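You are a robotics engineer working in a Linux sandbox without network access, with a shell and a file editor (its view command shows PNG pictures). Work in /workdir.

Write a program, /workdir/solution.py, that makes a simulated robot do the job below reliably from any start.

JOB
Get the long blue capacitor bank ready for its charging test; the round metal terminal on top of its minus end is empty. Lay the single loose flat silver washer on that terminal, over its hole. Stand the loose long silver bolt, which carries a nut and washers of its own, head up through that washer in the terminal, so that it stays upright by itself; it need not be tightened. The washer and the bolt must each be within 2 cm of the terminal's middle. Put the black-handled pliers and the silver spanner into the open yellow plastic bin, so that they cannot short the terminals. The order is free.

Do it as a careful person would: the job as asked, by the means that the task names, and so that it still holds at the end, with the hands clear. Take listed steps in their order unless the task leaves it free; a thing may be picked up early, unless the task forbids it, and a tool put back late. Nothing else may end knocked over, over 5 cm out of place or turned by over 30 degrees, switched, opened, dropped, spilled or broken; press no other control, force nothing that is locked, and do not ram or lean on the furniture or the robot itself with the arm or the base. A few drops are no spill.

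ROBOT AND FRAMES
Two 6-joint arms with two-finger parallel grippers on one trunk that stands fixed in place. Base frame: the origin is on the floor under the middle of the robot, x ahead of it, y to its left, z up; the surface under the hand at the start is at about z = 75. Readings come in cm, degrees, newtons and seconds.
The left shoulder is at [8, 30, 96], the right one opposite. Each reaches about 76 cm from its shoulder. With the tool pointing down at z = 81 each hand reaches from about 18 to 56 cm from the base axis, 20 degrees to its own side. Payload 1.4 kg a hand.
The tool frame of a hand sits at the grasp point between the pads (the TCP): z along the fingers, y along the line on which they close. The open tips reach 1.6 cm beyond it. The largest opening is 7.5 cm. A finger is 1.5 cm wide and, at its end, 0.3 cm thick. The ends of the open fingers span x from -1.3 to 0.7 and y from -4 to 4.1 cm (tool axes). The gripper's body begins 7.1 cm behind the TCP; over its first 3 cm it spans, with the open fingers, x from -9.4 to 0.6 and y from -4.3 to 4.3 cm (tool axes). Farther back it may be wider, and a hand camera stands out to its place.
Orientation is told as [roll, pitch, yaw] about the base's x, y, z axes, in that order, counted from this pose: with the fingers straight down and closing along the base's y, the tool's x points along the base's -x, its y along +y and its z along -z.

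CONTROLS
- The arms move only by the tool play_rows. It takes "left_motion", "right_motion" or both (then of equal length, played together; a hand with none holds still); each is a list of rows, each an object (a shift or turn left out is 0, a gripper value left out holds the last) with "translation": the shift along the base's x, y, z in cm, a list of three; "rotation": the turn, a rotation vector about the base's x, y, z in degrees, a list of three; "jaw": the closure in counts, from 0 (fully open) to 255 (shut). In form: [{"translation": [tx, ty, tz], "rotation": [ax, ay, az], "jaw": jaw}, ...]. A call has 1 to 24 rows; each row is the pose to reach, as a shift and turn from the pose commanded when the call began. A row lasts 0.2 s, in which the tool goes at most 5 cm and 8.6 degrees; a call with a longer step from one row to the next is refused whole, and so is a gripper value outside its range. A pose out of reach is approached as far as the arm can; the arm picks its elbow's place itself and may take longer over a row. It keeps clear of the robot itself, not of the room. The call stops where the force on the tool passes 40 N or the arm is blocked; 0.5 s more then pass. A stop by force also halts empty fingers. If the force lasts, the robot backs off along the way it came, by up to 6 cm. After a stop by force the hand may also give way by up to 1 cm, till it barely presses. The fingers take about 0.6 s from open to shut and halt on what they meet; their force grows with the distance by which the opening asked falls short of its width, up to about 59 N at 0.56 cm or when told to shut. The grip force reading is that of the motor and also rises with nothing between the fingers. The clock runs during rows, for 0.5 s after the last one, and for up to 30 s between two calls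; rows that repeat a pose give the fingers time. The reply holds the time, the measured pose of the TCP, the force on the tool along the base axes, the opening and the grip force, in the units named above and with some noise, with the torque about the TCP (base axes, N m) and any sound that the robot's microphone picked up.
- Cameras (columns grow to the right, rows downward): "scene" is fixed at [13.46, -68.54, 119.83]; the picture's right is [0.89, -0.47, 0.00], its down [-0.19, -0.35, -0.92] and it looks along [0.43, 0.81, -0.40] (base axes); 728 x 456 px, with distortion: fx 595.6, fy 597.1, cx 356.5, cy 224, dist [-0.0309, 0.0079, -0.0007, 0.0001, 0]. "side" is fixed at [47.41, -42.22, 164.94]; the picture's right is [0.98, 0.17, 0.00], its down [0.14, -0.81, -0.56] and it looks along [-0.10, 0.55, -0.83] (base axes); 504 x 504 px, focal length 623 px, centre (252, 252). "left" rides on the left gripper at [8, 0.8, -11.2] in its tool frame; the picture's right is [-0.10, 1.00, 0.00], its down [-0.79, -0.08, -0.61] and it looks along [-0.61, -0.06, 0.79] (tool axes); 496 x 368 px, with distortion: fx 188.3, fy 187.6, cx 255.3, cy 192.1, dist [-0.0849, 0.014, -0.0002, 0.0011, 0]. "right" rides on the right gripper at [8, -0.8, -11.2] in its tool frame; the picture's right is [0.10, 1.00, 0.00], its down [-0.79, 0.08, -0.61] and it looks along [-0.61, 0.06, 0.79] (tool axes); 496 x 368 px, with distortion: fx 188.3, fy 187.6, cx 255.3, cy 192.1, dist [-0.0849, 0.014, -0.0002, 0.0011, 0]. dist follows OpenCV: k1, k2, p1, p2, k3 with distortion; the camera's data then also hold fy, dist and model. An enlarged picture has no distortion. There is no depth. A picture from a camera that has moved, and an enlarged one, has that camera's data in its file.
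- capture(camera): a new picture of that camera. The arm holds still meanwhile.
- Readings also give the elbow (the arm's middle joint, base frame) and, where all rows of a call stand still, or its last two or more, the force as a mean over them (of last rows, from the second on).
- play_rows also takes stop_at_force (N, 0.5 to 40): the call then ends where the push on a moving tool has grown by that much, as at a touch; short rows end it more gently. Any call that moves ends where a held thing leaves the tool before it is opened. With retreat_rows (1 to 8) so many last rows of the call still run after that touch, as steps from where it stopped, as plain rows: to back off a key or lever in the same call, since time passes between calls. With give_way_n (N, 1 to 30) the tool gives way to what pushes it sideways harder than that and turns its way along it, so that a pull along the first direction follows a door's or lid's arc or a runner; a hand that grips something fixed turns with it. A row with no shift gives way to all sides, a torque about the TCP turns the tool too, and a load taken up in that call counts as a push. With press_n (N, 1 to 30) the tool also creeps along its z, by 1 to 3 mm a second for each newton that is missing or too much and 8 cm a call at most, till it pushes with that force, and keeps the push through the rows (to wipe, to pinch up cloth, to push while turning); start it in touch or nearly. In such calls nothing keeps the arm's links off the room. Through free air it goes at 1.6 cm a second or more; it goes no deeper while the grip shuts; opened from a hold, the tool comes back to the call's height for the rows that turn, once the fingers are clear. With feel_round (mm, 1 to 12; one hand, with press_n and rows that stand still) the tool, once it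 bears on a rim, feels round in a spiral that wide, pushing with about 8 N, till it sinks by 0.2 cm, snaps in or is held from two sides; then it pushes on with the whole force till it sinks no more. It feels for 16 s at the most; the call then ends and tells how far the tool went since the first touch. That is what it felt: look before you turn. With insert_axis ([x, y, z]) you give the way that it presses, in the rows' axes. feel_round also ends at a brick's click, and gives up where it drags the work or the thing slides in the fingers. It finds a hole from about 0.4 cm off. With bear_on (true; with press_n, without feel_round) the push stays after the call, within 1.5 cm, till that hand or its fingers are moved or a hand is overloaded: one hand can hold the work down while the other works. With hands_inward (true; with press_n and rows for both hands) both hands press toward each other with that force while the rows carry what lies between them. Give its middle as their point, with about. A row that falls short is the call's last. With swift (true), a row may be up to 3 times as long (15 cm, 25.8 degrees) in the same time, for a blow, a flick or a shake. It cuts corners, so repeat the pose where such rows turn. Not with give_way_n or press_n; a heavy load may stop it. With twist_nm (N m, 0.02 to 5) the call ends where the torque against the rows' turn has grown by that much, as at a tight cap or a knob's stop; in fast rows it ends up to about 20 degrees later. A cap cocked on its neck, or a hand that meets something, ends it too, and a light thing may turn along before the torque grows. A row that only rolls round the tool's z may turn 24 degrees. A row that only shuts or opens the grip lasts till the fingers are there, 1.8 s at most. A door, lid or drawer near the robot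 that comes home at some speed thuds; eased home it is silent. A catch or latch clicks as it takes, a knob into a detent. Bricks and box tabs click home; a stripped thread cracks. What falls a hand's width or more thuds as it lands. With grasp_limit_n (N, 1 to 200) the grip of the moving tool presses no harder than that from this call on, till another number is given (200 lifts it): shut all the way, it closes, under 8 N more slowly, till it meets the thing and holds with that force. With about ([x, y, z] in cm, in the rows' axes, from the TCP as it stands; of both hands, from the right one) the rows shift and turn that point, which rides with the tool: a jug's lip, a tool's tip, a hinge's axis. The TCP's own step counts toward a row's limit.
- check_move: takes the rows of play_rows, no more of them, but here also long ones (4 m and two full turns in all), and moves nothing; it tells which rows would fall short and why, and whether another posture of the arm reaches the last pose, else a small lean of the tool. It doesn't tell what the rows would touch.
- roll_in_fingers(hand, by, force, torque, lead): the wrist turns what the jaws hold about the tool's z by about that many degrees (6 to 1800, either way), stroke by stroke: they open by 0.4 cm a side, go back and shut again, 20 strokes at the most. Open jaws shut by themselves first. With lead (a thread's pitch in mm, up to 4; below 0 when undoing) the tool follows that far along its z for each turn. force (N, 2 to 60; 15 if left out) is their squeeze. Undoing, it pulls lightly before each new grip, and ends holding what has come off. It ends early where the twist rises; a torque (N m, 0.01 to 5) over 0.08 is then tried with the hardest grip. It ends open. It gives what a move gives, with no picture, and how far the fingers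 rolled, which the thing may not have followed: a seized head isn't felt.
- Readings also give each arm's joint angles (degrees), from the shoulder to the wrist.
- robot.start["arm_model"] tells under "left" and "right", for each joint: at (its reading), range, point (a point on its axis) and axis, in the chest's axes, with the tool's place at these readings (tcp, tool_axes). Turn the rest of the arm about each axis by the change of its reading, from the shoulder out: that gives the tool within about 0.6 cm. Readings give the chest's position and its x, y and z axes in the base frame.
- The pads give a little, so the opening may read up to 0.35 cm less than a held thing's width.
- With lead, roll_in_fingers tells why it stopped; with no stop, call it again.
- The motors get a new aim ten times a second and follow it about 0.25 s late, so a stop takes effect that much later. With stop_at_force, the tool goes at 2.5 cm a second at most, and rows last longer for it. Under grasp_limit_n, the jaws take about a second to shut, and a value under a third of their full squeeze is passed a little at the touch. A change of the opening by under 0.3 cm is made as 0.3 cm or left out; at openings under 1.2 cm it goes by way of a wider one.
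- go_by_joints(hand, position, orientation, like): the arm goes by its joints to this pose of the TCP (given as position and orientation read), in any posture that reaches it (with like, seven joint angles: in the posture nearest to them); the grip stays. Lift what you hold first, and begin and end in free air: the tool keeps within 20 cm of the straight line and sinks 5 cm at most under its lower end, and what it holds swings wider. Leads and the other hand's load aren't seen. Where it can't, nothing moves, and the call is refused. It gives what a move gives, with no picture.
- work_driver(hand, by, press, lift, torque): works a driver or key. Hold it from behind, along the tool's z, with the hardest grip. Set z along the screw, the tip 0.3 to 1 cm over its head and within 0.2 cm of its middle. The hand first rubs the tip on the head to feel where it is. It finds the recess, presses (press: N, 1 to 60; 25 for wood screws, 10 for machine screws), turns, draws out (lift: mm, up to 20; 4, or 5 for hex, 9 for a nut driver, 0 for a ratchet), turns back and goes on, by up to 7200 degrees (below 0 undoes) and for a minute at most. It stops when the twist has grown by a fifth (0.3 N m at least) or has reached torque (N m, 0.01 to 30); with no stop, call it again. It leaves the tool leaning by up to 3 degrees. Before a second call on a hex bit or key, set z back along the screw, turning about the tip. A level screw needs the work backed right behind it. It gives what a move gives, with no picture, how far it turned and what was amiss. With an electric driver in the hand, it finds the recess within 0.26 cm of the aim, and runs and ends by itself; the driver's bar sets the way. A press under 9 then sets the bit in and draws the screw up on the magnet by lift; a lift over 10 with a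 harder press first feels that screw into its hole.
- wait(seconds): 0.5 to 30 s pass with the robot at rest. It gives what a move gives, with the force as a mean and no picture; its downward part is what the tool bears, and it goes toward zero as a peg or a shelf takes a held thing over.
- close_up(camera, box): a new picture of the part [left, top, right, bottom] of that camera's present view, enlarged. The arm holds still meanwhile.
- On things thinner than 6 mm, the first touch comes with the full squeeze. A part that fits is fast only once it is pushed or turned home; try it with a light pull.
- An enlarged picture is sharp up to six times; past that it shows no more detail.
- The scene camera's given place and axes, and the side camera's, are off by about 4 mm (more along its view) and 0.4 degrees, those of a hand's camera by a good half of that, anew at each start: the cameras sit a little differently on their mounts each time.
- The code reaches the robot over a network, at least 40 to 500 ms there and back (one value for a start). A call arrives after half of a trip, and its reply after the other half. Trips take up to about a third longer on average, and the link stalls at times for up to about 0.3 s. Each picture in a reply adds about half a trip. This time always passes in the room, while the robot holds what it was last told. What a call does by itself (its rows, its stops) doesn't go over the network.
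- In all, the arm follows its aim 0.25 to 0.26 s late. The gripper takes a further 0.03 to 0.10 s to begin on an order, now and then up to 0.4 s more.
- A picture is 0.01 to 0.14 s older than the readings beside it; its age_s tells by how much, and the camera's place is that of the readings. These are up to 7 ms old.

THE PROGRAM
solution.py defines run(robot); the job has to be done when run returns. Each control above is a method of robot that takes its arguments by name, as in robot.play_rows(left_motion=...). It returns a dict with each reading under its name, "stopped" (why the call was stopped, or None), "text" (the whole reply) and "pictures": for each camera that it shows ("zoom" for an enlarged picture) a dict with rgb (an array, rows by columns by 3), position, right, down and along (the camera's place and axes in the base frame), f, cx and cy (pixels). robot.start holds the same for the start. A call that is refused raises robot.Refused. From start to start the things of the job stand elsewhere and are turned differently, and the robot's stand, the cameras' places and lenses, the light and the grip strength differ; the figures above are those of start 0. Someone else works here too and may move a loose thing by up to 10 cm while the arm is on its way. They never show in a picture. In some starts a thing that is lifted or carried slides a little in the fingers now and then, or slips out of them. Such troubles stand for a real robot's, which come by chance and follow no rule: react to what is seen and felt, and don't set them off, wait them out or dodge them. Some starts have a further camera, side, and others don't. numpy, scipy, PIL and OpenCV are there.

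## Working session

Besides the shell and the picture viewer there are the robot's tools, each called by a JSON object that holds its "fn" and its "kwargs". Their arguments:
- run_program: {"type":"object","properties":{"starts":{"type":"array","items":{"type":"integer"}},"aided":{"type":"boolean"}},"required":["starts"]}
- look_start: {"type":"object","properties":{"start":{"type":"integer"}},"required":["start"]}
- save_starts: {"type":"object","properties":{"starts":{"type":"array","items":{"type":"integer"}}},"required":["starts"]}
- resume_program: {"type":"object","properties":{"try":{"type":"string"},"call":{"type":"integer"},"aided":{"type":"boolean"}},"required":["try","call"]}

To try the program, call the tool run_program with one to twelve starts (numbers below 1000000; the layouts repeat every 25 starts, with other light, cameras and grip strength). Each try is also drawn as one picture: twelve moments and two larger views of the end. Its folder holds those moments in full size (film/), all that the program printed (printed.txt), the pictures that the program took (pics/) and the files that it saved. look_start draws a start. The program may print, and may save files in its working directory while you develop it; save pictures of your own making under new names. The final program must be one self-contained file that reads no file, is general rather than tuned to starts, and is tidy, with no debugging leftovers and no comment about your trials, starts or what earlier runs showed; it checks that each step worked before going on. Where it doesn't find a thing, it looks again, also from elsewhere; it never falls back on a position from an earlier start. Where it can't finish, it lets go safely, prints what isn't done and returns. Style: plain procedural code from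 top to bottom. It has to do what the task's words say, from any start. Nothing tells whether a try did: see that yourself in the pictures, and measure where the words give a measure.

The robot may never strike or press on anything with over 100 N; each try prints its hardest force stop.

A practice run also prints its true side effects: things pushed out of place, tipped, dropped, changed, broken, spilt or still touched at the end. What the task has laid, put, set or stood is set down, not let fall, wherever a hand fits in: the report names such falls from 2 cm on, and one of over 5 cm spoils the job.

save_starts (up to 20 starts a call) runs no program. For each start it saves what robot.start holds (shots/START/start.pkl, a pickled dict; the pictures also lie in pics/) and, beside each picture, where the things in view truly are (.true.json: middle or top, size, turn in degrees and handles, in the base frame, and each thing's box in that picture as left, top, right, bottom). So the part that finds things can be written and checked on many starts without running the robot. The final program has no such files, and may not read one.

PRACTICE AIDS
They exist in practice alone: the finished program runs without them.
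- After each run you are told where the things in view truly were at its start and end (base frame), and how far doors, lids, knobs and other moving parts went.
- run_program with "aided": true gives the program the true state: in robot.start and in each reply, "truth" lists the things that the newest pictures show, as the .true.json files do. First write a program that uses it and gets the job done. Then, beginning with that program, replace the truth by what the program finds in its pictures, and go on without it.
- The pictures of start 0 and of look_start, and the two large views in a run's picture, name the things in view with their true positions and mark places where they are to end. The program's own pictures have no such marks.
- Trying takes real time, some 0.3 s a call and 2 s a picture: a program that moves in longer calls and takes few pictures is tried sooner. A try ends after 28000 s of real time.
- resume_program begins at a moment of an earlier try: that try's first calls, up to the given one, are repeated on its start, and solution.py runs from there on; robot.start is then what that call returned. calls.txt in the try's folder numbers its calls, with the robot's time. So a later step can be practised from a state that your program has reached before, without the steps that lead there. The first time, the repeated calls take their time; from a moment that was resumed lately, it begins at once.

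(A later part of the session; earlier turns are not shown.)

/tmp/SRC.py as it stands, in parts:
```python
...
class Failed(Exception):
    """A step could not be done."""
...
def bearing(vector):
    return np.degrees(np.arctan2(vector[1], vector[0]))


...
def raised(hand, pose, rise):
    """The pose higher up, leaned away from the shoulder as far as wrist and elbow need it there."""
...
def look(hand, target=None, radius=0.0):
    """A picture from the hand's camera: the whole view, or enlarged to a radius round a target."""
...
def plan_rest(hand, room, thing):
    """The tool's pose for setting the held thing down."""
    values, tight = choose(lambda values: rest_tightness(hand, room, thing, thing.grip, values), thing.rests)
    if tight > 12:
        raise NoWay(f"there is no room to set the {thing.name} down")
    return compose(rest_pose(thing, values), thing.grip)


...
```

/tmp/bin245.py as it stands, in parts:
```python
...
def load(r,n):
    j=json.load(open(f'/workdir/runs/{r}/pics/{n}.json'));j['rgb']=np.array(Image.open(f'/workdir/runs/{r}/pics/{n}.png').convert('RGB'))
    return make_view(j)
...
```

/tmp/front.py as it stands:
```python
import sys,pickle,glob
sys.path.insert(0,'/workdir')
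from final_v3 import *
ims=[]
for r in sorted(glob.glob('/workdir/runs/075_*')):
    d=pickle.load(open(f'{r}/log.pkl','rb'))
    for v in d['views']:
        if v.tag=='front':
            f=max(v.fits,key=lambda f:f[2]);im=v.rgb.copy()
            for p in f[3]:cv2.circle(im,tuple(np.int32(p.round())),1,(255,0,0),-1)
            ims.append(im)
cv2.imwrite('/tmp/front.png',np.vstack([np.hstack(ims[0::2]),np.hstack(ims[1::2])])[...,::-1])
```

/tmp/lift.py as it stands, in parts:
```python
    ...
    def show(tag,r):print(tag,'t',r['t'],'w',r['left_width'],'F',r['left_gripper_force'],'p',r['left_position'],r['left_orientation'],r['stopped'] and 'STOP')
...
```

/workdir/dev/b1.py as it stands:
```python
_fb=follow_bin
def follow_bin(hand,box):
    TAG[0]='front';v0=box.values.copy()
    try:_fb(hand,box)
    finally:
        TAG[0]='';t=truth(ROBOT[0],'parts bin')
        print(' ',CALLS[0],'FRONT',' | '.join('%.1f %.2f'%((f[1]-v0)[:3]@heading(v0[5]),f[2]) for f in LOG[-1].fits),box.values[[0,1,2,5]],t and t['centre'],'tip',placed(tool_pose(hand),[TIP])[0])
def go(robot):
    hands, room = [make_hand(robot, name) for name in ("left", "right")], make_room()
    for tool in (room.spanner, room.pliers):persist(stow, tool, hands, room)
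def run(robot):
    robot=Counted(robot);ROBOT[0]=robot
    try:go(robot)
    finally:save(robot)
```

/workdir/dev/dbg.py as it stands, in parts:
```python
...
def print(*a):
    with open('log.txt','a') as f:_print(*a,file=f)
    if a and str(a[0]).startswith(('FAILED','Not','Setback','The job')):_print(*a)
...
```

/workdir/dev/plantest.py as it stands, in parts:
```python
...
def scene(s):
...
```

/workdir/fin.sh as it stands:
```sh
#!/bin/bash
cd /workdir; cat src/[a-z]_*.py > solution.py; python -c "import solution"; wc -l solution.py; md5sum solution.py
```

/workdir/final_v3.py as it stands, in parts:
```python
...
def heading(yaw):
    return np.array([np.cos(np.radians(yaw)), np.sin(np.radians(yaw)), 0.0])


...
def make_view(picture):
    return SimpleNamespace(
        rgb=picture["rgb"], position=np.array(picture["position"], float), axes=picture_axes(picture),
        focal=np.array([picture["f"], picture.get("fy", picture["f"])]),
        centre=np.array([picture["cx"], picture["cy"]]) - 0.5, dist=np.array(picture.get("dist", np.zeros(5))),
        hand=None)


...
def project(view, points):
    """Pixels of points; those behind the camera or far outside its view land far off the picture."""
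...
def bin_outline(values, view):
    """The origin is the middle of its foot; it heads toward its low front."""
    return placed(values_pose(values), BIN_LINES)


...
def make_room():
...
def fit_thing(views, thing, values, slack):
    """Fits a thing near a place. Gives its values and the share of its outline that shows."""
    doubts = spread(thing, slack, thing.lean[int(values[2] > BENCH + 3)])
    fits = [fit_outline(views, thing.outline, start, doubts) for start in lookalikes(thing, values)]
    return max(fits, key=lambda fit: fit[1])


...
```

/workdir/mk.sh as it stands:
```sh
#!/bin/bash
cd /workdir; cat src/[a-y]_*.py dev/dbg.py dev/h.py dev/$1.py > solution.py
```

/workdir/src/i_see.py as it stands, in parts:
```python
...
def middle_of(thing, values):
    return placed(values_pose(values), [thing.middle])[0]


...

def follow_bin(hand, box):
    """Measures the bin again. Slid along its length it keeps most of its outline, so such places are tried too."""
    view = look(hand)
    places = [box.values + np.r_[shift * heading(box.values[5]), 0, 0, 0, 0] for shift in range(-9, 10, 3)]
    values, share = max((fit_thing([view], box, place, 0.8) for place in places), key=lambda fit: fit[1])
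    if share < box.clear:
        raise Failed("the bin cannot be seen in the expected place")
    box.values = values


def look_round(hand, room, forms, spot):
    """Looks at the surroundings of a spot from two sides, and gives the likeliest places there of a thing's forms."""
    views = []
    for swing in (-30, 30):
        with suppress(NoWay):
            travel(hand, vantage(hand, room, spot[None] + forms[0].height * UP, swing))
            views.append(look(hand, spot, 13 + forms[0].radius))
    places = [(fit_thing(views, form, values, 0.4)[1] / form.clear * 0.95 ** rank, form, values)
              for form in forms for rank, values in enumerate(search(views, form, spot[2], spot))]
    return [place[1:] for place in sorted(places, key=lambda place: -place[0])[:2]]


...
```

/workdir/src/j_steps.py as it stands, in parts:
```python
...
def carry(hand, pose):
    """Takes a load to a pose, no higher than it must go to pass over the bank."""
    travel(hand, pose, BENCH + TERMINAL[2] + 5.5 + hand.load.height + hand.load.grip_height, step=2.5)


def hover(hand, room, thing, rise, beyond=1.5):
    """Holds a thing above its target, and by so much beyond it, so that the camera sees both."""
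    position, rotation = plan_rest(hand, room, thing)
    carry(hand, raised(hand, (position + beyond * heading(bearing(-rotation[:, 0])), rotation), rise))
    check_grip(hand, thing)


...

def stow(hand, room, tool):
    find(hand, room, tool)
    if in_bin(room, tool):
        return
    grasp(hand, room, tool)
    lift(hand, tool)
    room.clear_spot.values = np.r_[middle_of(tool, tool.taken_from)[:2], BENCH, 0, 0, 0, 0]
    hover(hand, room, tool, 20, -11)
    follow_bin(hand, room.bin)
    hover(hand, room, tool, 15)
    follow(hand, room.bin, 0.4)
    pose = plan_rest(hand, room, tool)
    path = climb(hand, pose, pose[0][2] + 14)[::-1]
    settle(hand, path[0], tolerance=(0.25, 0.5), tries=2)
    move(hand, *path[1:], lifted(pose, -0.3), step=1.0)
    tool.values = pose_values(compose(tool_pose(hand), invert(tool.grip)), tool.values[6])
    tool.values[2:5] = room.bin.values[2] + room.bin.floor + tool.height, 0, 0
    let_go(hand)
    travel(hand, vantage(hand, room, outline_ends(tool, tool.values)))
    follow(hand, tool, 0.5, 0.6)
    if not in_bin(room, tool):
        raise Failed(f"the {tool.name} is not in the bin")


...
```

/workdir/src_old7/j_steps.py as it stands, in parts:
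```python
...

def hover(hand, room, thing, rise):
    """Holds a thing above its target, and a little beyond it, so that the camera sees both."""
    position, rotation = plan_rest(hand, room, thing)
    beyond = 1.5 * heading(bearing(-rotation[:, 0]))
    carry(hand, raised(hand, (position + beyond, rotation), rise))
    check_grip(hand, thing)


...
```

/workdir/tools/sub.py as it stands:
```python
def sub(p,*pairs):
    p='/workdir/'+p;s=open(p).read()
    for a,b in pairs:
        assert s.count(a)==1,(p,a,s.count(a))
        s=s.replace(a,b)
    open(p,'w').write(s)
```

View /tmp/front.png

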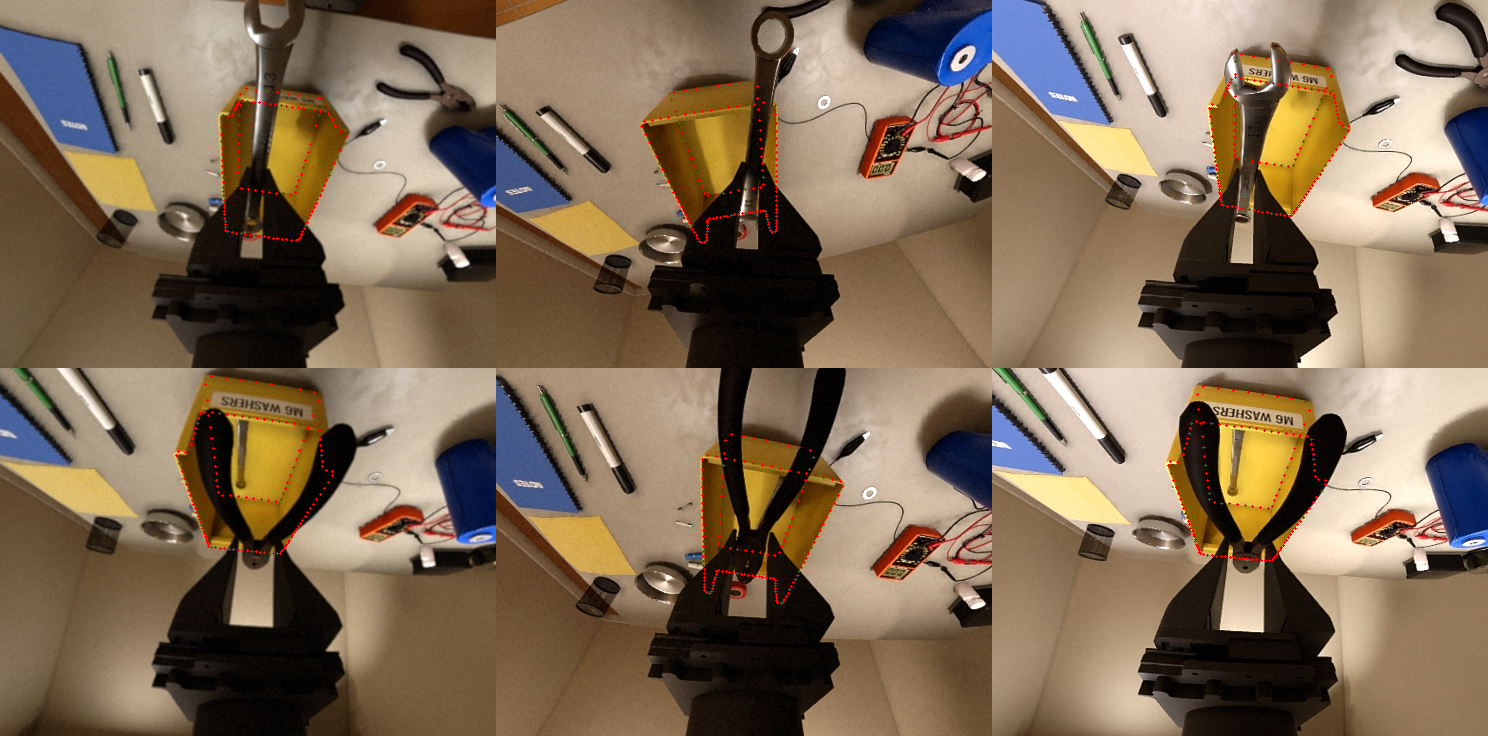

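```bash
cd /workdir && cat > /tmp/scene.py <<'EOF'
import sys,pickle,glob,json
sys.path.insert(0,'/workdir')
from final_v3 import *
np.set_printoptions(precision=1,suppress=True,linewidth=200)
room=make_room();ims=[]
for d in sorted(glob.glob('/workdir/shots/*'),key=lambda s:int(s.split('/')[-1])):
    s=pickle.load(open(d+'/start.pkl','rb'));v=make_view(s['pictures']['scene'])
    tj=json.load(open(glob.glob(d+'/pics/*scene*.true.json')[0]))
    tj=tj if isinstance(tj,list) else tj.get('things',tj)
    t=[x for x in tj if x['name']=='parts bin']
    if not t:print(d,'no bin',v.position);continue
    t=t[0];x0=np.r_[t['centre'][:2],75,0,0,t['yaw']-90,0]
    x,q=fit_thing([v],room.bin,x0,0.8);out=[]
    for sh in (-6,-3,3,6):
        y,p=fit_thing([v],room.bin,x0+np.r_[sh*heading(x0[5]),0,0,0,0],0.4);out.append('%.1f %.2f'%((y-x)[:3]@heading(x0[5]),p))
    print(d.split('/')[-1],v.position,'%.2f'%q,(x-x0)[[0,1,2,5]],*out,sep=' | ',flush=True)
    im=v.rgb.copy()
    for p in project(v,bin_outline(x,v).mean(1)):cv2.circle(im,tuple(np.int32(p.round())),1,(255,0,0),-1)
    ims.append(cv2.resize(im,(364,228),interpolation=cv2.INTER_AREA))
cv2.imwrite('/tmp/scene.png',np.vstack([np.hstack(ims[i:i+4]) for i in range(0,12,4)])[...,::-1])
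EOF
python /tmp/scene.py
```

```text
0 | [ 13.5 -68.5 119.8] | 0.16 | [-0.3 -0.6 -0.1  1.4] | -5.7 0.14 | -1.6 0.15 | 4.6 0.14 | 5.0 0.15
1 | [ 82.7 -56.1 131.3] | 0.34 | [ 1.1 -0.7  0.3  0.3] | -5.5 0.26 | -0.0 0.34 | 2.8 0.23 | 6.0 0.24
2 | [126.8 -67.1 146.5] | 0.38 | [ 0.4  0.3  0.2 -0.5] | -4.0 0.20 | -0.3 0.37 | 0.4 0.37 | 4.9 0.17
3 | [123.4 -73.5 131. ] | 0.41 | [ 0.7 -0.4 -0.4 -0.5] | -4.2 0.23 | -0.2 0.40 | 0.5 0.39 | 4.9 0.24
4 | [105.3 -48.9 121.7] | 0.41 | [ 0.5 -0.2  1.3 -0.4] | -4.6 0.21 | -0.3 0.42 | 0.3 0.39 | 5.5 0.16
5 | [ 84.4 -52.4 128.7] | 0.36 | [ 0.5  0.1 -0.5  0.5] | -5.7 0.20 | -0.0 0.36 | 2.6 0.23 | 6.8 0.19
6 | [107.2 -46.9 121.7] | 0.37 | [ 0.2 -0.2  0.6  0.6] | -6.7 0.16 | -0.2 0.36 | 0.1 0.37 | 4.4 0.27
7 | [105.2 -88.6 143.8] | 0.40 | [ 0.7  0.1 -0.3  0.3] | -4.0 0.24 | -0.1 0.39 | 3.7 0.25 | 5.8 0.26
8 | [104.2 -42.8 119. ] | 0.41 | [ 0.2 -0.4  0.5  0.3] | -5.3 0.22 | -0.1 0.40 | 0.6 0.39 | 4.0 0.31
9 | [113.6 -69.7 141.8] | 0.36 | [ 0.1  1.1  0.6 -0. ] | -3.7 0.23 | -0.3 0.36 | 0.3 0.35 | 6.1 0.17
10 | [105.  -46.9 112.8] | 0.44 | [ 0.7  0.2  0.3 -0.7] | -6.4 0.22 | -0.1 0.44 | 4.0 0.27 | 4.4 0.27
11 | [102.1 -44.7 115. ] | 0.40 | [ 0.5  0.3 -0.2 -0. ] | -3.4 0.24 | -0.3 0.40 | 3.0 0.23 | 6.6 0.19
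12 | [115.3 -74.4 132.8] | 0.39 | [-0.2 -0.4  0.3 -0.5] | -4.4 0.22 | -0.3 0.39 | 0.3 0.38 | 4.8 0.18
13 | [106.2 -78.2 144.5] | 0.32 | [ 0.2 -0.7  0.1 -0.6] | -5.5 0.17 | -0.4 0.33 | 0.4 0.31 | 4.3 0.17
14 | [ 46.6  91.8 126.9] | 0.37 | [ 0.5 -0.8 -0.7  0.3] | -3.9 0.29 | -1.5 0.33 | 3.6 0.28 | 6.4 0.27
15 | [125.6 -71.4 130.9] | 0.40 | [-0.1 -1.1  0.1  0.3] | -6.8 0.17 | -0.3 0.40 | 0.4 0.39 | 4.5 0.20
16 | [113.  -80.3 127.4] | 0.37 | [-0.5  0.4  0.1 -0. ] | -5.7 0.18 | -0.4 0.36 | 0.2 0.37 | 6.0 0.19
17 | [122.7 -74.9 140.3] | 0.38 | [ 1.1 -0.4  0.3 -0.7] | -6.1 0.19 | -0.9 0.35 | 0.2 0.38 | 3.8 0.29
18 | [ 92.3 -54.8 126.1] | 0.36 | [-0.2 -0.5  0.3 -0.2] | -6.6 0.18 | -0.1 0.36 | 0.1 0.36 | 5.2 0.16
19 | [ 98.2 -38.  127.8] | 0.31 | [ 1.6 -0.1  0.7 -0.8] | -2.7 0.19 | -0.2 0.31 | 5.8 0.19 | 6.5 0.18
20 | [ 54.3  96.1 119.5] | 0.40 | [ 0.7 -0.1 -0.1  2.6] | -4.8 0.32 | -0.1 0.40 | 1.7 0.37 | 6.3 0.30
21 | [104.2 -40.5 115.3] | 0.37 | [ 0.5  0.2  0.5 -0.8] | -3.7 0.21 | -1.0 0.37 | 0.7 0.35 | 5.2 0.19
22 | [ 97.8 -44.9 117.4] | 0.40 | [ 0.2 -0.2 -0.2  0.4] | -5.0 0.23 | -0.2 0.40 | 0.1 0.40 | 5.2 0.20
23 | [ 49.6  94.4 127.9] | 0.38 | [-0.1  1.  -0.1  0.3] | -4.2 0.29 | -1.9 0.31 | 0.7 0.36 | 5.4 0.24
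24 | [ 95.8 -46.4 124.2] | 0.33 | [ 0.4 -0.4  0.8  0.2] | -4.3 0.17 | -0.1 0.33 | 0.1 0.32 | 4.3 0.17
```

View /tmp/scene.png

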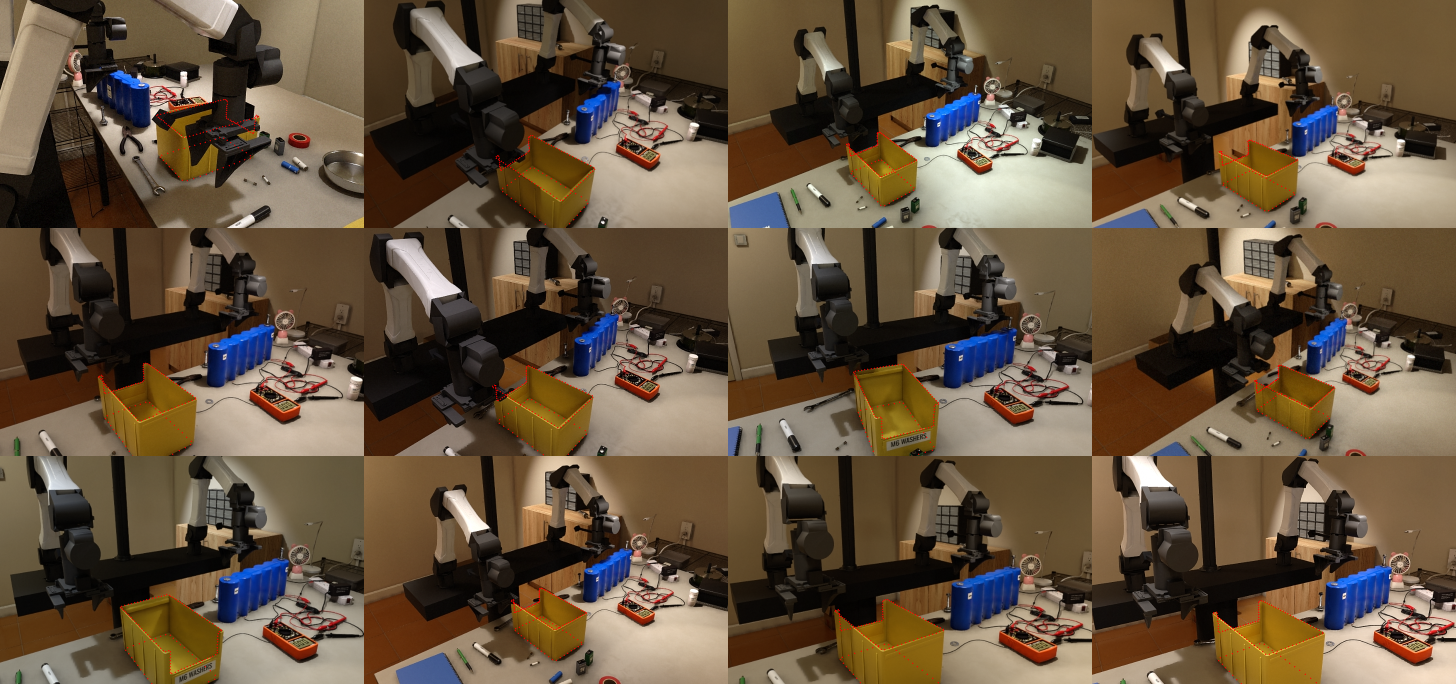

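```bash
cd /workdir && cat > /tmp/ed3.py <<'EOF'
exec(open('/workdir/tools/sub.py').read())
sub('src/j_steps.py',
 ('''def hover(hand, room, thing, rise, beyond=1.5):
    """Holds a thing above its target, and by so much beyond it, so that the camera sees both."""
    position, rotation = plan_rest(hand, room, thing)
    carry(hand, raised(hand, (position + beyond * heading(bearing(-rotation[:, 0])), rotation), rise))
''','''def hover(hand, room, thing, rise):
    """Holds a thing above its target, and a little beyond it, so that the camera sees both."""
    position, rotation = plan_rest(hand, room, thing)
    beyond = 1.5 * heading(bearing(-rotation[:, 0]))
    carry(hand, raised(hand, (position + beyond, rotation), rise))
'''),
 ('''    hover(hand, room, tool, 20, -11)
    follow_bin(hand, room.bin)
''','''    check_bin(hand, room, tool)
'''),
 ('''def stow(hand, room, tool):''','''def check_bin(hand, room, tool):
    """Measures the bin from a corner, past the held tool. From above, a shift along its length would not show."""
    box, rotation = room.bin, plan_rest(hand, room, tool)[1]
    carry(hand, raised(hand, (box.values[:3] + [-12, 14 * hand.side, 0], rotation), 23))
    view = look(hand, middle_of(box, box.values), box.radius + 6)
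    places = [box.values + np.r_[shift * heading(box.values[5]), 0, 0, 0, 0] for shift in range(-9, 10, 3)]
    values, share = max((fit_thing([view], box, place, 0.8) for place in places), key=lambda fit: fit[1])
    if share < box.clear:
        raise Failed("the bin cannot be seen in the expected place")
    box.values = values


def stow(hand, room, tool):'''))
s=open('src/i_see.py').read();a=s.index('def follow_bin');b=s.index('def look_round');open('src/i_see.py','w').write(s[:a]+s[b:])
sub('dev/b1.py',('''_fb=follow_bin
def follow_bin(hand,box):
    TAG[0]='front';v0=box.values.copy()
    try:_fb(hand,box)''','''_fb=check_bin
def check_bin(hand,room,tool):
    box=room.bin;TAG[0]='front';v0=box.values.copy()
    try:_fb(hand,room,tool)'''))
EOF
python /tmp/ed3.py && ./mk.sh b1
```

```text
(no output)
```

{"fn": "run_program", "kwargs": {"starts": [245,231,230], "aided": true}}

```text
start 245: the program ran to its end; ended at 307 s after 182 calls; force stops 0; side effects: none; picture: runs/076_start245/film.png
truly, at the start (base frame, cm): washer middle [58.0, 10.0, 75.1], turned -90.0 degrees; supercapacitor bank middle [48.5, 34.9, 82.1], turned -82.0 degrees; minus terminal bolt middle [39.0, 25.0, 78.4], turned -90.0 degrees; pliers middle [43.8, 10.1, 75.6], turned 81.0 degrees; parts bin middle [58.0, -12.0, 81.2], turned -90.0 degrees; spanner middle [42.2, -13.7, 75.4], turned -93.0 degrees; minus terminal nut middle [39.0, 25.0, 76.5], turned to 90.0 degrees (shut 0.0, open 12470.0); minus terminal washer middle [39.0, 25.0, 75.8], slid to -0.02 (shut 0.0, open 4.3); marker pen middle [52.0, -34.0, 75.9], turned 7.0 degrees; pen middle [50.0, -41.0, 75.5], turned -6.0 degrees; plus terminal washer middle [46.3, 50.6, 89.4], slid to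 -0.0 (shut 0.0, open 2.7); plus spring washer middle [46.3, 50.6, 89.6], slid to 0.03 (shut 0.0, open 2.8); plus terminal nut middle [46.3, 50.6, 90.0], turned to 90.0 degrees (shut 0.0, open 7862.0); plus terminal bolt middle [46.3, 50.6, 91.1], turned -82.0 degrees; adapter minus wire middle [58.0, 36.6, 75.2]; pliers handle middle [41.7, 10.3, 75.6], turned to 5.0 degrees (shut 0.0, open 34.0)
truly, at the end (base frame, cm): washer middle [58.0, 10.0, 75.1], turned -90.0 degrees; supercapacitor bank middle [48.5, 34.9, 82.1], turned -82.0 degrees; minus terminal bolt middle [39.0, 25.0, 78.4], turned -90.0 degrees; pliers middle [60.9, -11.9, 76.6], turned 1.0 degrees; parts bin middle [61.0, -11.9, 81.2], turned -90.0 degrees; spanner middle [59.4, -13.1, 75.8], turned -179.0 degrees; plus terminal bolt middle [46.3, 50.6, 91.1], turned -82.0 degrees; minus terminal nut middle [39.0, 25.0, 76.5], turned to 90.0 degrees (shut 0.0, open 12470.0); plus terminal nut middle [46.3, 50.6, 90.0], turned to 90.0 degrees (shut 0.0, open 7862.0); minus terminal washer middle [39.0, 25.0, 75.8], slid to -0.02 (shut 0.0, open 4.3); plus terminal washer middle [46.3, 50.6, 89.4], slid to -0.0 (shut 0.0, open 2.7); pen middle [50.0, -41.0, 75.5], turned -6.0 degrees; marker pen middle [52.0, -34.0, 75.9], turned 7.0 degrees; adapter minus wire middle [58.0, 36.6, 75.2]; adapter plus wire middle [56.4, 44.0, 75.4]; notebook middle [52.0, -53.0, 75.6], turned -96.0 degrees
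truly, parts that move: minus terminal nut turns from 0 (shut) to 12470 (open) degrees: 90 at the start, 90 to 90 on the way, 90 at the end; minus terminal washer slides from 0 (shut) to 43 (open) mm: -0.2 at the start, -0.2 to -0.2 on the way, -0.2 at the end; plus terminal washer slides from 0 (shut) to 27 (open) mm: -0 at the start, -0 to -0 on the way, -0 at the end; plus spring washer slides from 0 (shut) to 28 (open) mm: 0.3 at the start, 0.3 to 0.3 on the way, 0.3 at the end; plus terminal nut turns from 0 (shut) to 7862 (open) degrees: 90 at the start, 90 to 90 on the way, 90 at the end; pliers handle turns from 0 (shut) to 34 (open) degrees: 5 at the start, -0 to 5 on the way, 0 at the end; black alligator clip lever turns from 0 (shut) to 38 (open) degrees: -0 at the start, -0 to -0 on the way, -0 at the end; minus spring washer slides from 0 (shut) to 44 (open) mm: 0.3 at the start, 0.3 to 0.3 on the way, 0.3 at the end

start 231: the program ran to its end; ended at 319 s after 188 calls; force stops 0; side effects: none; picture: runs/076_start231/film.png
truly, at the start (base frame, cm): washer middle [48.0, 0.0, 75.1], turned -90.0 degrees; supercapacitor bank middle [38.5, 24.9, 82.1], turned -82.0 degrees; minus terminal bolt middle [29.0, 15.0, 78.4], turned -90.0 degrees; pliers middle [33.8, 0.1, 75.6], turned 81.0 degrees; parts bin middle [51.8, -19.4, 81.2], turned 81.0 degrees; spanner middle [30.0, -29.9, 75.4], turned -75.0 degrees; plus terminal washer middle [36.3, 40.6, 89.4], slid to -0.0 (shut 0.0, open 2.7); plus terminal nut middle [36.3, 40.6, 90.0], turned to 90.0 degrees (shut 0.0, open 7862.0); plus terminal bolt middle [36.3, 40.6, 91.1], turned -82.0 degrees; glass fuse middle [52.0, -33.5, 75.3], turned -65.0 degrees; marker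 pen middle [42.0, -44.0, 75.9], turned 7.0 degrees; minus terminal nut middle [29.0, 15.0, 76.5], turned to 90.0 degrees (shut 0.0, open 12470.0); minus terminal washer middle [29.0, 15.0, 75.8], slid to -0.02 (shut 0.0, open 4.3); adapter plus wire middle [46.4, 34.0, 75.4]; ceramic fuse middle [56.0, -34.7, 75.3], turned -105.0 degrees; adapter minus wire middle [48.0, 26.6, 75.2]
truly, at the end (base frame, cm): washer middle [48.0, 0.0, 75.1], turned -90.0 degrees; supercapacitor bank middle [38.5, 24.9, 82.1], turned -82.0 degrees; minus terminal bolt middle [29.0, 15.0, 78.4], turned -90.0 degrees; pliers middle [51.9, -20.9, 76.3], turned -8.0 degrees; parts bin middle [51.8, -19.4, 81.2], turned 81.0 degrees; spanner middle [52.6, -17.2, 75.8], turned -18.0 degrees; plus terminal bolt middle [36.3, 40.6, 91.1], turned -82.0 degrees; plus terminal nut middle [36.3, 40.6, 90.0], turned to 90.0 degrees (shut 0.0, open 7862.0); plus terminal washer middle [36.3, 40.6, 89.4], slid to -0.0 (shut 0.0, open 2.7); minus terminal nut middle [29.0, 15.0, 76.5], turned to 90.0 degrees (shut 0.0, open 12470.0); minus terminal washer middle [29.0, 15.0, 75.8], slid to -0.02 (shut 0.0, open 4.3); marker pen middle [42.0, -44.0, 75.9], turned 7.0 degrees; adapter plus wire middle [46.4, 34.0, 75.4]; adapter plus wire middle [45.5, 42.3, 75.5]; red tape flag middle [46.9, 39.6, 75.2], turned -90.0 degrees; taped splice middle [42.4, 47.3, 75.5], turned -90.0 degrees
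truly, parts that move: plus terminal washer slides from 0 (shut) to 27 (open) mm: -0 at the start, -0 to -0 on the way, -0 at the end; plus terminal nut turns from 0 (shut) to 7862 (open) degrees: 90 at the start, 90 to 90 on the way, 90 at the end; minus terminal nut turns from 0 (shut) to 12470 (open) degrees: 90 at the start, 90 to 90 on the way, 90 at the end; minus terminal washer slides from 0 (shut) to 43 (open) mm: -0.2 at the start, -0.2 to -0.2 on the way, -0.2 at the end; black alligator clip lever turns from 0 (shut) to 38 (open) degrees: -0 at the start, -0 to -0 on the way, -0 at the end; pliers handle turns from 0 (shut) to 34 (open) degrees: 5 at the start, -0 to 5 on the way, 0 at the end; plus spring washer slides from 0 (shut) to 28 (open) mm: 0.3 at the start, 0.3 to 0.3 on the way, 0.3 at the end; multimeter range dial turns from 0 (shut) to 180 (open) degrees: 54 at the start, 54 to 54 on the way, 54 at the end

start 230: the program ran to its end; ended at 308 s after 180 calls; force stops 0; side effects: none; picture: runs/076_start230/film.png
truly, at the start (base frame, cm): washer middle [48.0, 10.0, 75.1], turned -90.0 degrees; supercapacitor bank middle [38.5, 34.9, 82.1], turned -82.0 degrees; minus terminal bolt middle [29.0, 25.0, 78.4], turned -90.0 degrees; pliers middle [33.8, 10.1, 75.6], turned 81.0 degrees; parts bin middle [48.0, -12.0, 81.2], turned -90.0 degrees; spanner middle [30.0, -14.0, 75.4], turned -85.0 degrees; minus terminal nut middle [29.0, 25.0, 76.5], turned to 90.0 degrees (shut 0.0, open 12470.0); marker pen middle [42.0, -34.0, 75.9], turned 7.0 degrees; minus terminal washer middle [29.0, 25.0, 75.8], slid to -0.02 (shut 0.0, open 4.3); pen middle [40.0, -41.0, 75.5], turned -6.0 degrees; glass fuse middle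 [52.0, -23.5, 75.3], turned -65.0 degrees; plus terminal washer middle [36.3, 50.6, 89.4], slid to -0.0 (shut 0.0, open 2.7); plus spring washer middle [36.3, 50.6, 89.6], slid to 0.03 (shut 0.0, open 2.8); plus terminal nut middle [36.3, 50.6, 90.0], turned to 90.0 degrees (shut 0.0, open 7862.0); ceramic fuse middle [56.0, -24.7, 75.3], turned -105.0 degrees; plus terminal bolt middle [36.3, 50.6, 91.1], turned -82.0 degrees
truly, at the end (base frame, cm): washer middle [48.0, 10.0, 75.1], turned -90.0 degrees; supercapacitor bank middle [38.5, 34.9, 82.1], turned -82.0 degrees; minus terminal bolt middle [29.0, 25.0, 78.4], turned -90.0 degrees; pliers middle [48.2, -11.6, 76.3], turned 4.0 degrees; parts bin middle [48.0, -12.0, 81.2], turned -90.0 degrees; spanner middle [47.4, -14.1, 75.8], turned 176.0 degrees; plus terminal bolt middle [36.3, 50.6, 91.1], turned -82.0 degrees; plus terminal nut middle [36.3, 50.6, 90.0], turned to 90.0 degrees (shut 0.0, open 7862.0); plus terminal washer middle [36.3, 50.6, 89.4], slid to -0.0 (shut 0.0, open 2.7); minus terminal nut middle [29.0, 25.0, 76.5], turned to 90.0 degrees (shut 0.0, open 12470.0); minus terminal washer middle [29.0, 25.0, 75.8], slid to -0.02 (shut 0.0, open 4.3); marker pen middle [42.0, -34.0, 75.9], turned 7.0 degrees; pen middle [40.0, -41.0, 75.5], turned -6.0 degrees; adapter minus wire middle [48.0, 36.6, 75.2]; adapter plus wire middle [46.4, 44.0, 75.4]; black meter lead middle [51.6, 32.2, 76.2]
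truly, parts that move: minus terminal nut turns from 0 (shut) to 12470 (open) degrees: 90 at the start, 90 to 90 on the way, 90 at the end; minus terminal washer slides from 0 (shut) to 43 (open) mm: -0.2 at the start, -0.2 to -0.2 on the way, -0.2 at the end; plus terminal washer slides from 0 (shut) to 27 (open) mm: -0 at the start, -0 to -0 on the way, -0 at the end; plus spring washer slides from 0 (shut) to 28 (open) mm: 0.3 at the start, 0.3 to 0.3 on the way, 0.3 at the end; plus terminal nut turns from 0 (shut) to 7862 (open) degrees: 90 at the start, 90 to 90 on the way, 90 at the end; pliers handle turns from 0 (shut) to 34 (open) degrees: 5 at the start, -0 to 5 on the way, 0.1 at the end; black alligator clip lever turns from 0 (shut) to 38 (open) degrees: -0 at the start, -0 to -0 on the way, -0 at the end; multimeter range dial turns from 0 (shut) to 180 (open) degrees: 54 at the start, 54 to 54 on the way, 54 at the end
```

```bash
cd /workdir && for r in runs/076_*; do echo == $r; grep -E "FRONT| bin |Setback|MISS" $r/log.txt | cut -c1-230; done; sed -i 's/075_/076_/' /tmp/front.py; python /tmp/front.py
```

```text
== runs/076_start230
  116 FRONT -6.0 0.25 | -5.0 0.26 | -0.0 0.42 | -0.0 0.42 | -0.0 0.42 | 3.7 0.26 | 5.1 0.23 [ 47.9  -12.24  75.05 179.59] [48.0, -12.0, 81.2] tip [ 35.42 -25.98  96.04]
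  122 bin ok   0.52 [ 47.82 -11.92  75.01   0.     0.   180.16   0.  ] d [-0.08  0.31 -0.04  0.57] w 1.22 tip [ 49.07 -14.15  90.43] [48.0, -12.0, 81.2] -90.0 0
  162 FRONT -7.1 0.21 | -5.0 0.26 | -0.3 0.39 | -0.3 0.39 | -0.3 0.39 | 3.6 0.27 | 5.6 0.21 [ 48.15 -11.33  74.52 179.2 ] [48.0, -12.0, 81.3] tip [ 35.74 -25.79  95.64]
  168 bin ok   0.47 [ 48.19 -11.88  74.89   0.     0.   179.87   0.  ] d [ 0.04 -0.55  0.37  0.68] w 2.9 tip [ 49.43 -10.83  89.49] [48.0, -12.0, 81.3] -90.0 0
== runs/076_start231
  119 FRONT -6.7 0.25 | -4.0 0.22 | -0.1 0.38 | -0.1 0.38 | -0.1 0.37 | 3.8 0.25 | 7.6 0.23 [ 51.59 -19.57  74.92 350.71] [51.8, -19.4, 81.2] tip [ 39.24 -33.14  95.94]
  125 bin ok   0.45 [ 51.61 -19.25  74.88   0.     0.   351.18   0.  ] d [ 0.03  0.32 -0.04  0.46] w 1.29 tip [ 54.9  -18.18  90.87] [51.8, -19.4, 81.2] 81.0 0
  170 FRONT -6.6 0.25 | -2.6 0.31 | -0.1 0.40 | -0.0 0.40 | 0.0 0.40 | 4.6 0.34 | 4.7 0.32 [ 51.57 -19.58  74.86 350.57] [51.8, -19.4, 81.3] tip [ 39.36 -33.3   95.52]
  176 bin ok   0.40 [ 51.46 -19.31  74.82   0.     0.   351.39   0.  ] d [-0.12  0.28 -0.04  0.83] w 2.57 tip [ 55.03 -20.85  90.44] [51.8, -19.4, 81.3] 81.0 0
== runs/076_start245
  114 FRONT -7.4 0.26 | -2.9 0.42 | -2.8 0.42 | -2.8 0.43 | 0.4 0.31 | 2.3 0.24 | 6.5 0.19 [ 60.88 -12.44  75.04 179.91] [61.0, -11.9, 81.3] tip [ 45.87 -26.03  95.39]
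  120 bin ok   0.48 [ 60.42 -11.9   74.73   0.     0.   180.05   0.  ] d [-0.46  0.54 -0.31  0.14] w 1.25 tip [ 61.21 -14.27  90.98] [61.0, -11.9, 81.3] -90.0 0
  164 FRONT -9.2 0.22 | -5.5 0.25 | -1.2 0.39 | -1.3 0.39 | -1.2 0.39 | 3.5 0.24 | 5.8 0.21 [ 61.67 -11.4   74.22 178.22] [61.0, -11.9, 81.3] tip [ 48.2  -25.87  94.89]
  170 bin ok   0.45 [ 61.37 -11.85  74.58   0.     0.   179.06   0.  ] d [-0.3  -0.45  0.36  0.84] w 2.87 tip [ 62.84 -11.16  89.05] [61.0, -11.9, 81.3] -90.0 0
```

View /tmp/front.png

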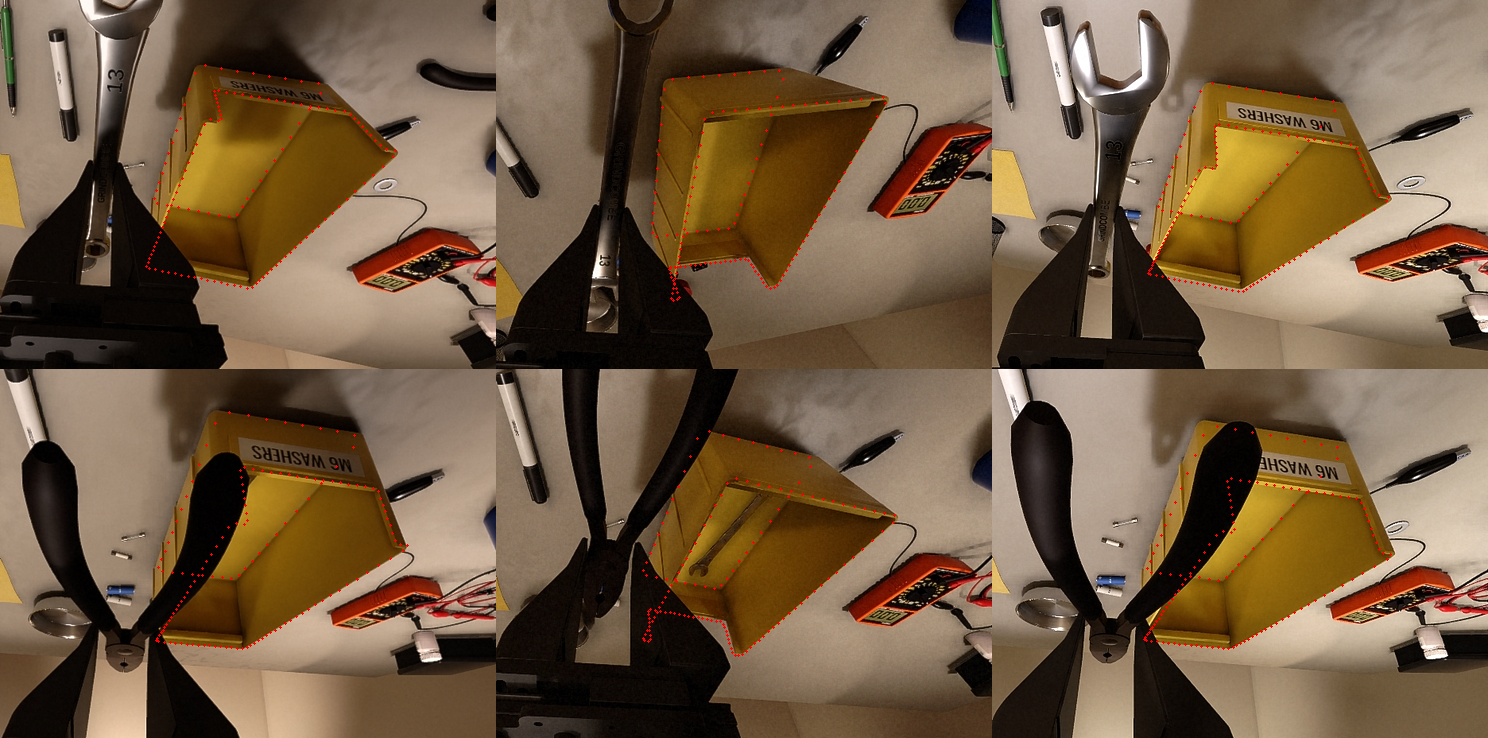

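```bash
cd /workdir && ./fin.sh && wc solution.py && awk 'length>120' solution.py | wc -l && diff final_v3.py solution.py
```

```text
1535 solution.py
16a956fa8f6a957ca895da29425de944  solution.py
 1535  8991 72612 solution.py
0
1315a1316,1327
> def check_bin(hand, room, tool):
>     """Measures the bin from a corner, past the held tool. From above, a shift along its length would not show."""
>     box, rotation = room.bin, plan_rest(hand, room, tool)[1]
>     carry(hand, raised(hand, (box.values[:3] + [-12, 14 * hand.side, 0], rotation), 23))
>     view = look(hand, middle_of(box, box.values), box.radius + 6)
>     places = [box.values + np.r_[shift * heading(box.values[5]), 0, 0, 0, 0] for shift in range(-9, 10, 3)]
>     values, share = max((fit_thing([view], box, place, 0.8) for place in places), key=lambda fit: fit[1])
>     if share < box.clear:
>         raise Failed("the bin cannot be seen in the expected place")
>     box.values = values
> 
> 
1322a1335
>     check_bin(hand, room, tool)
```

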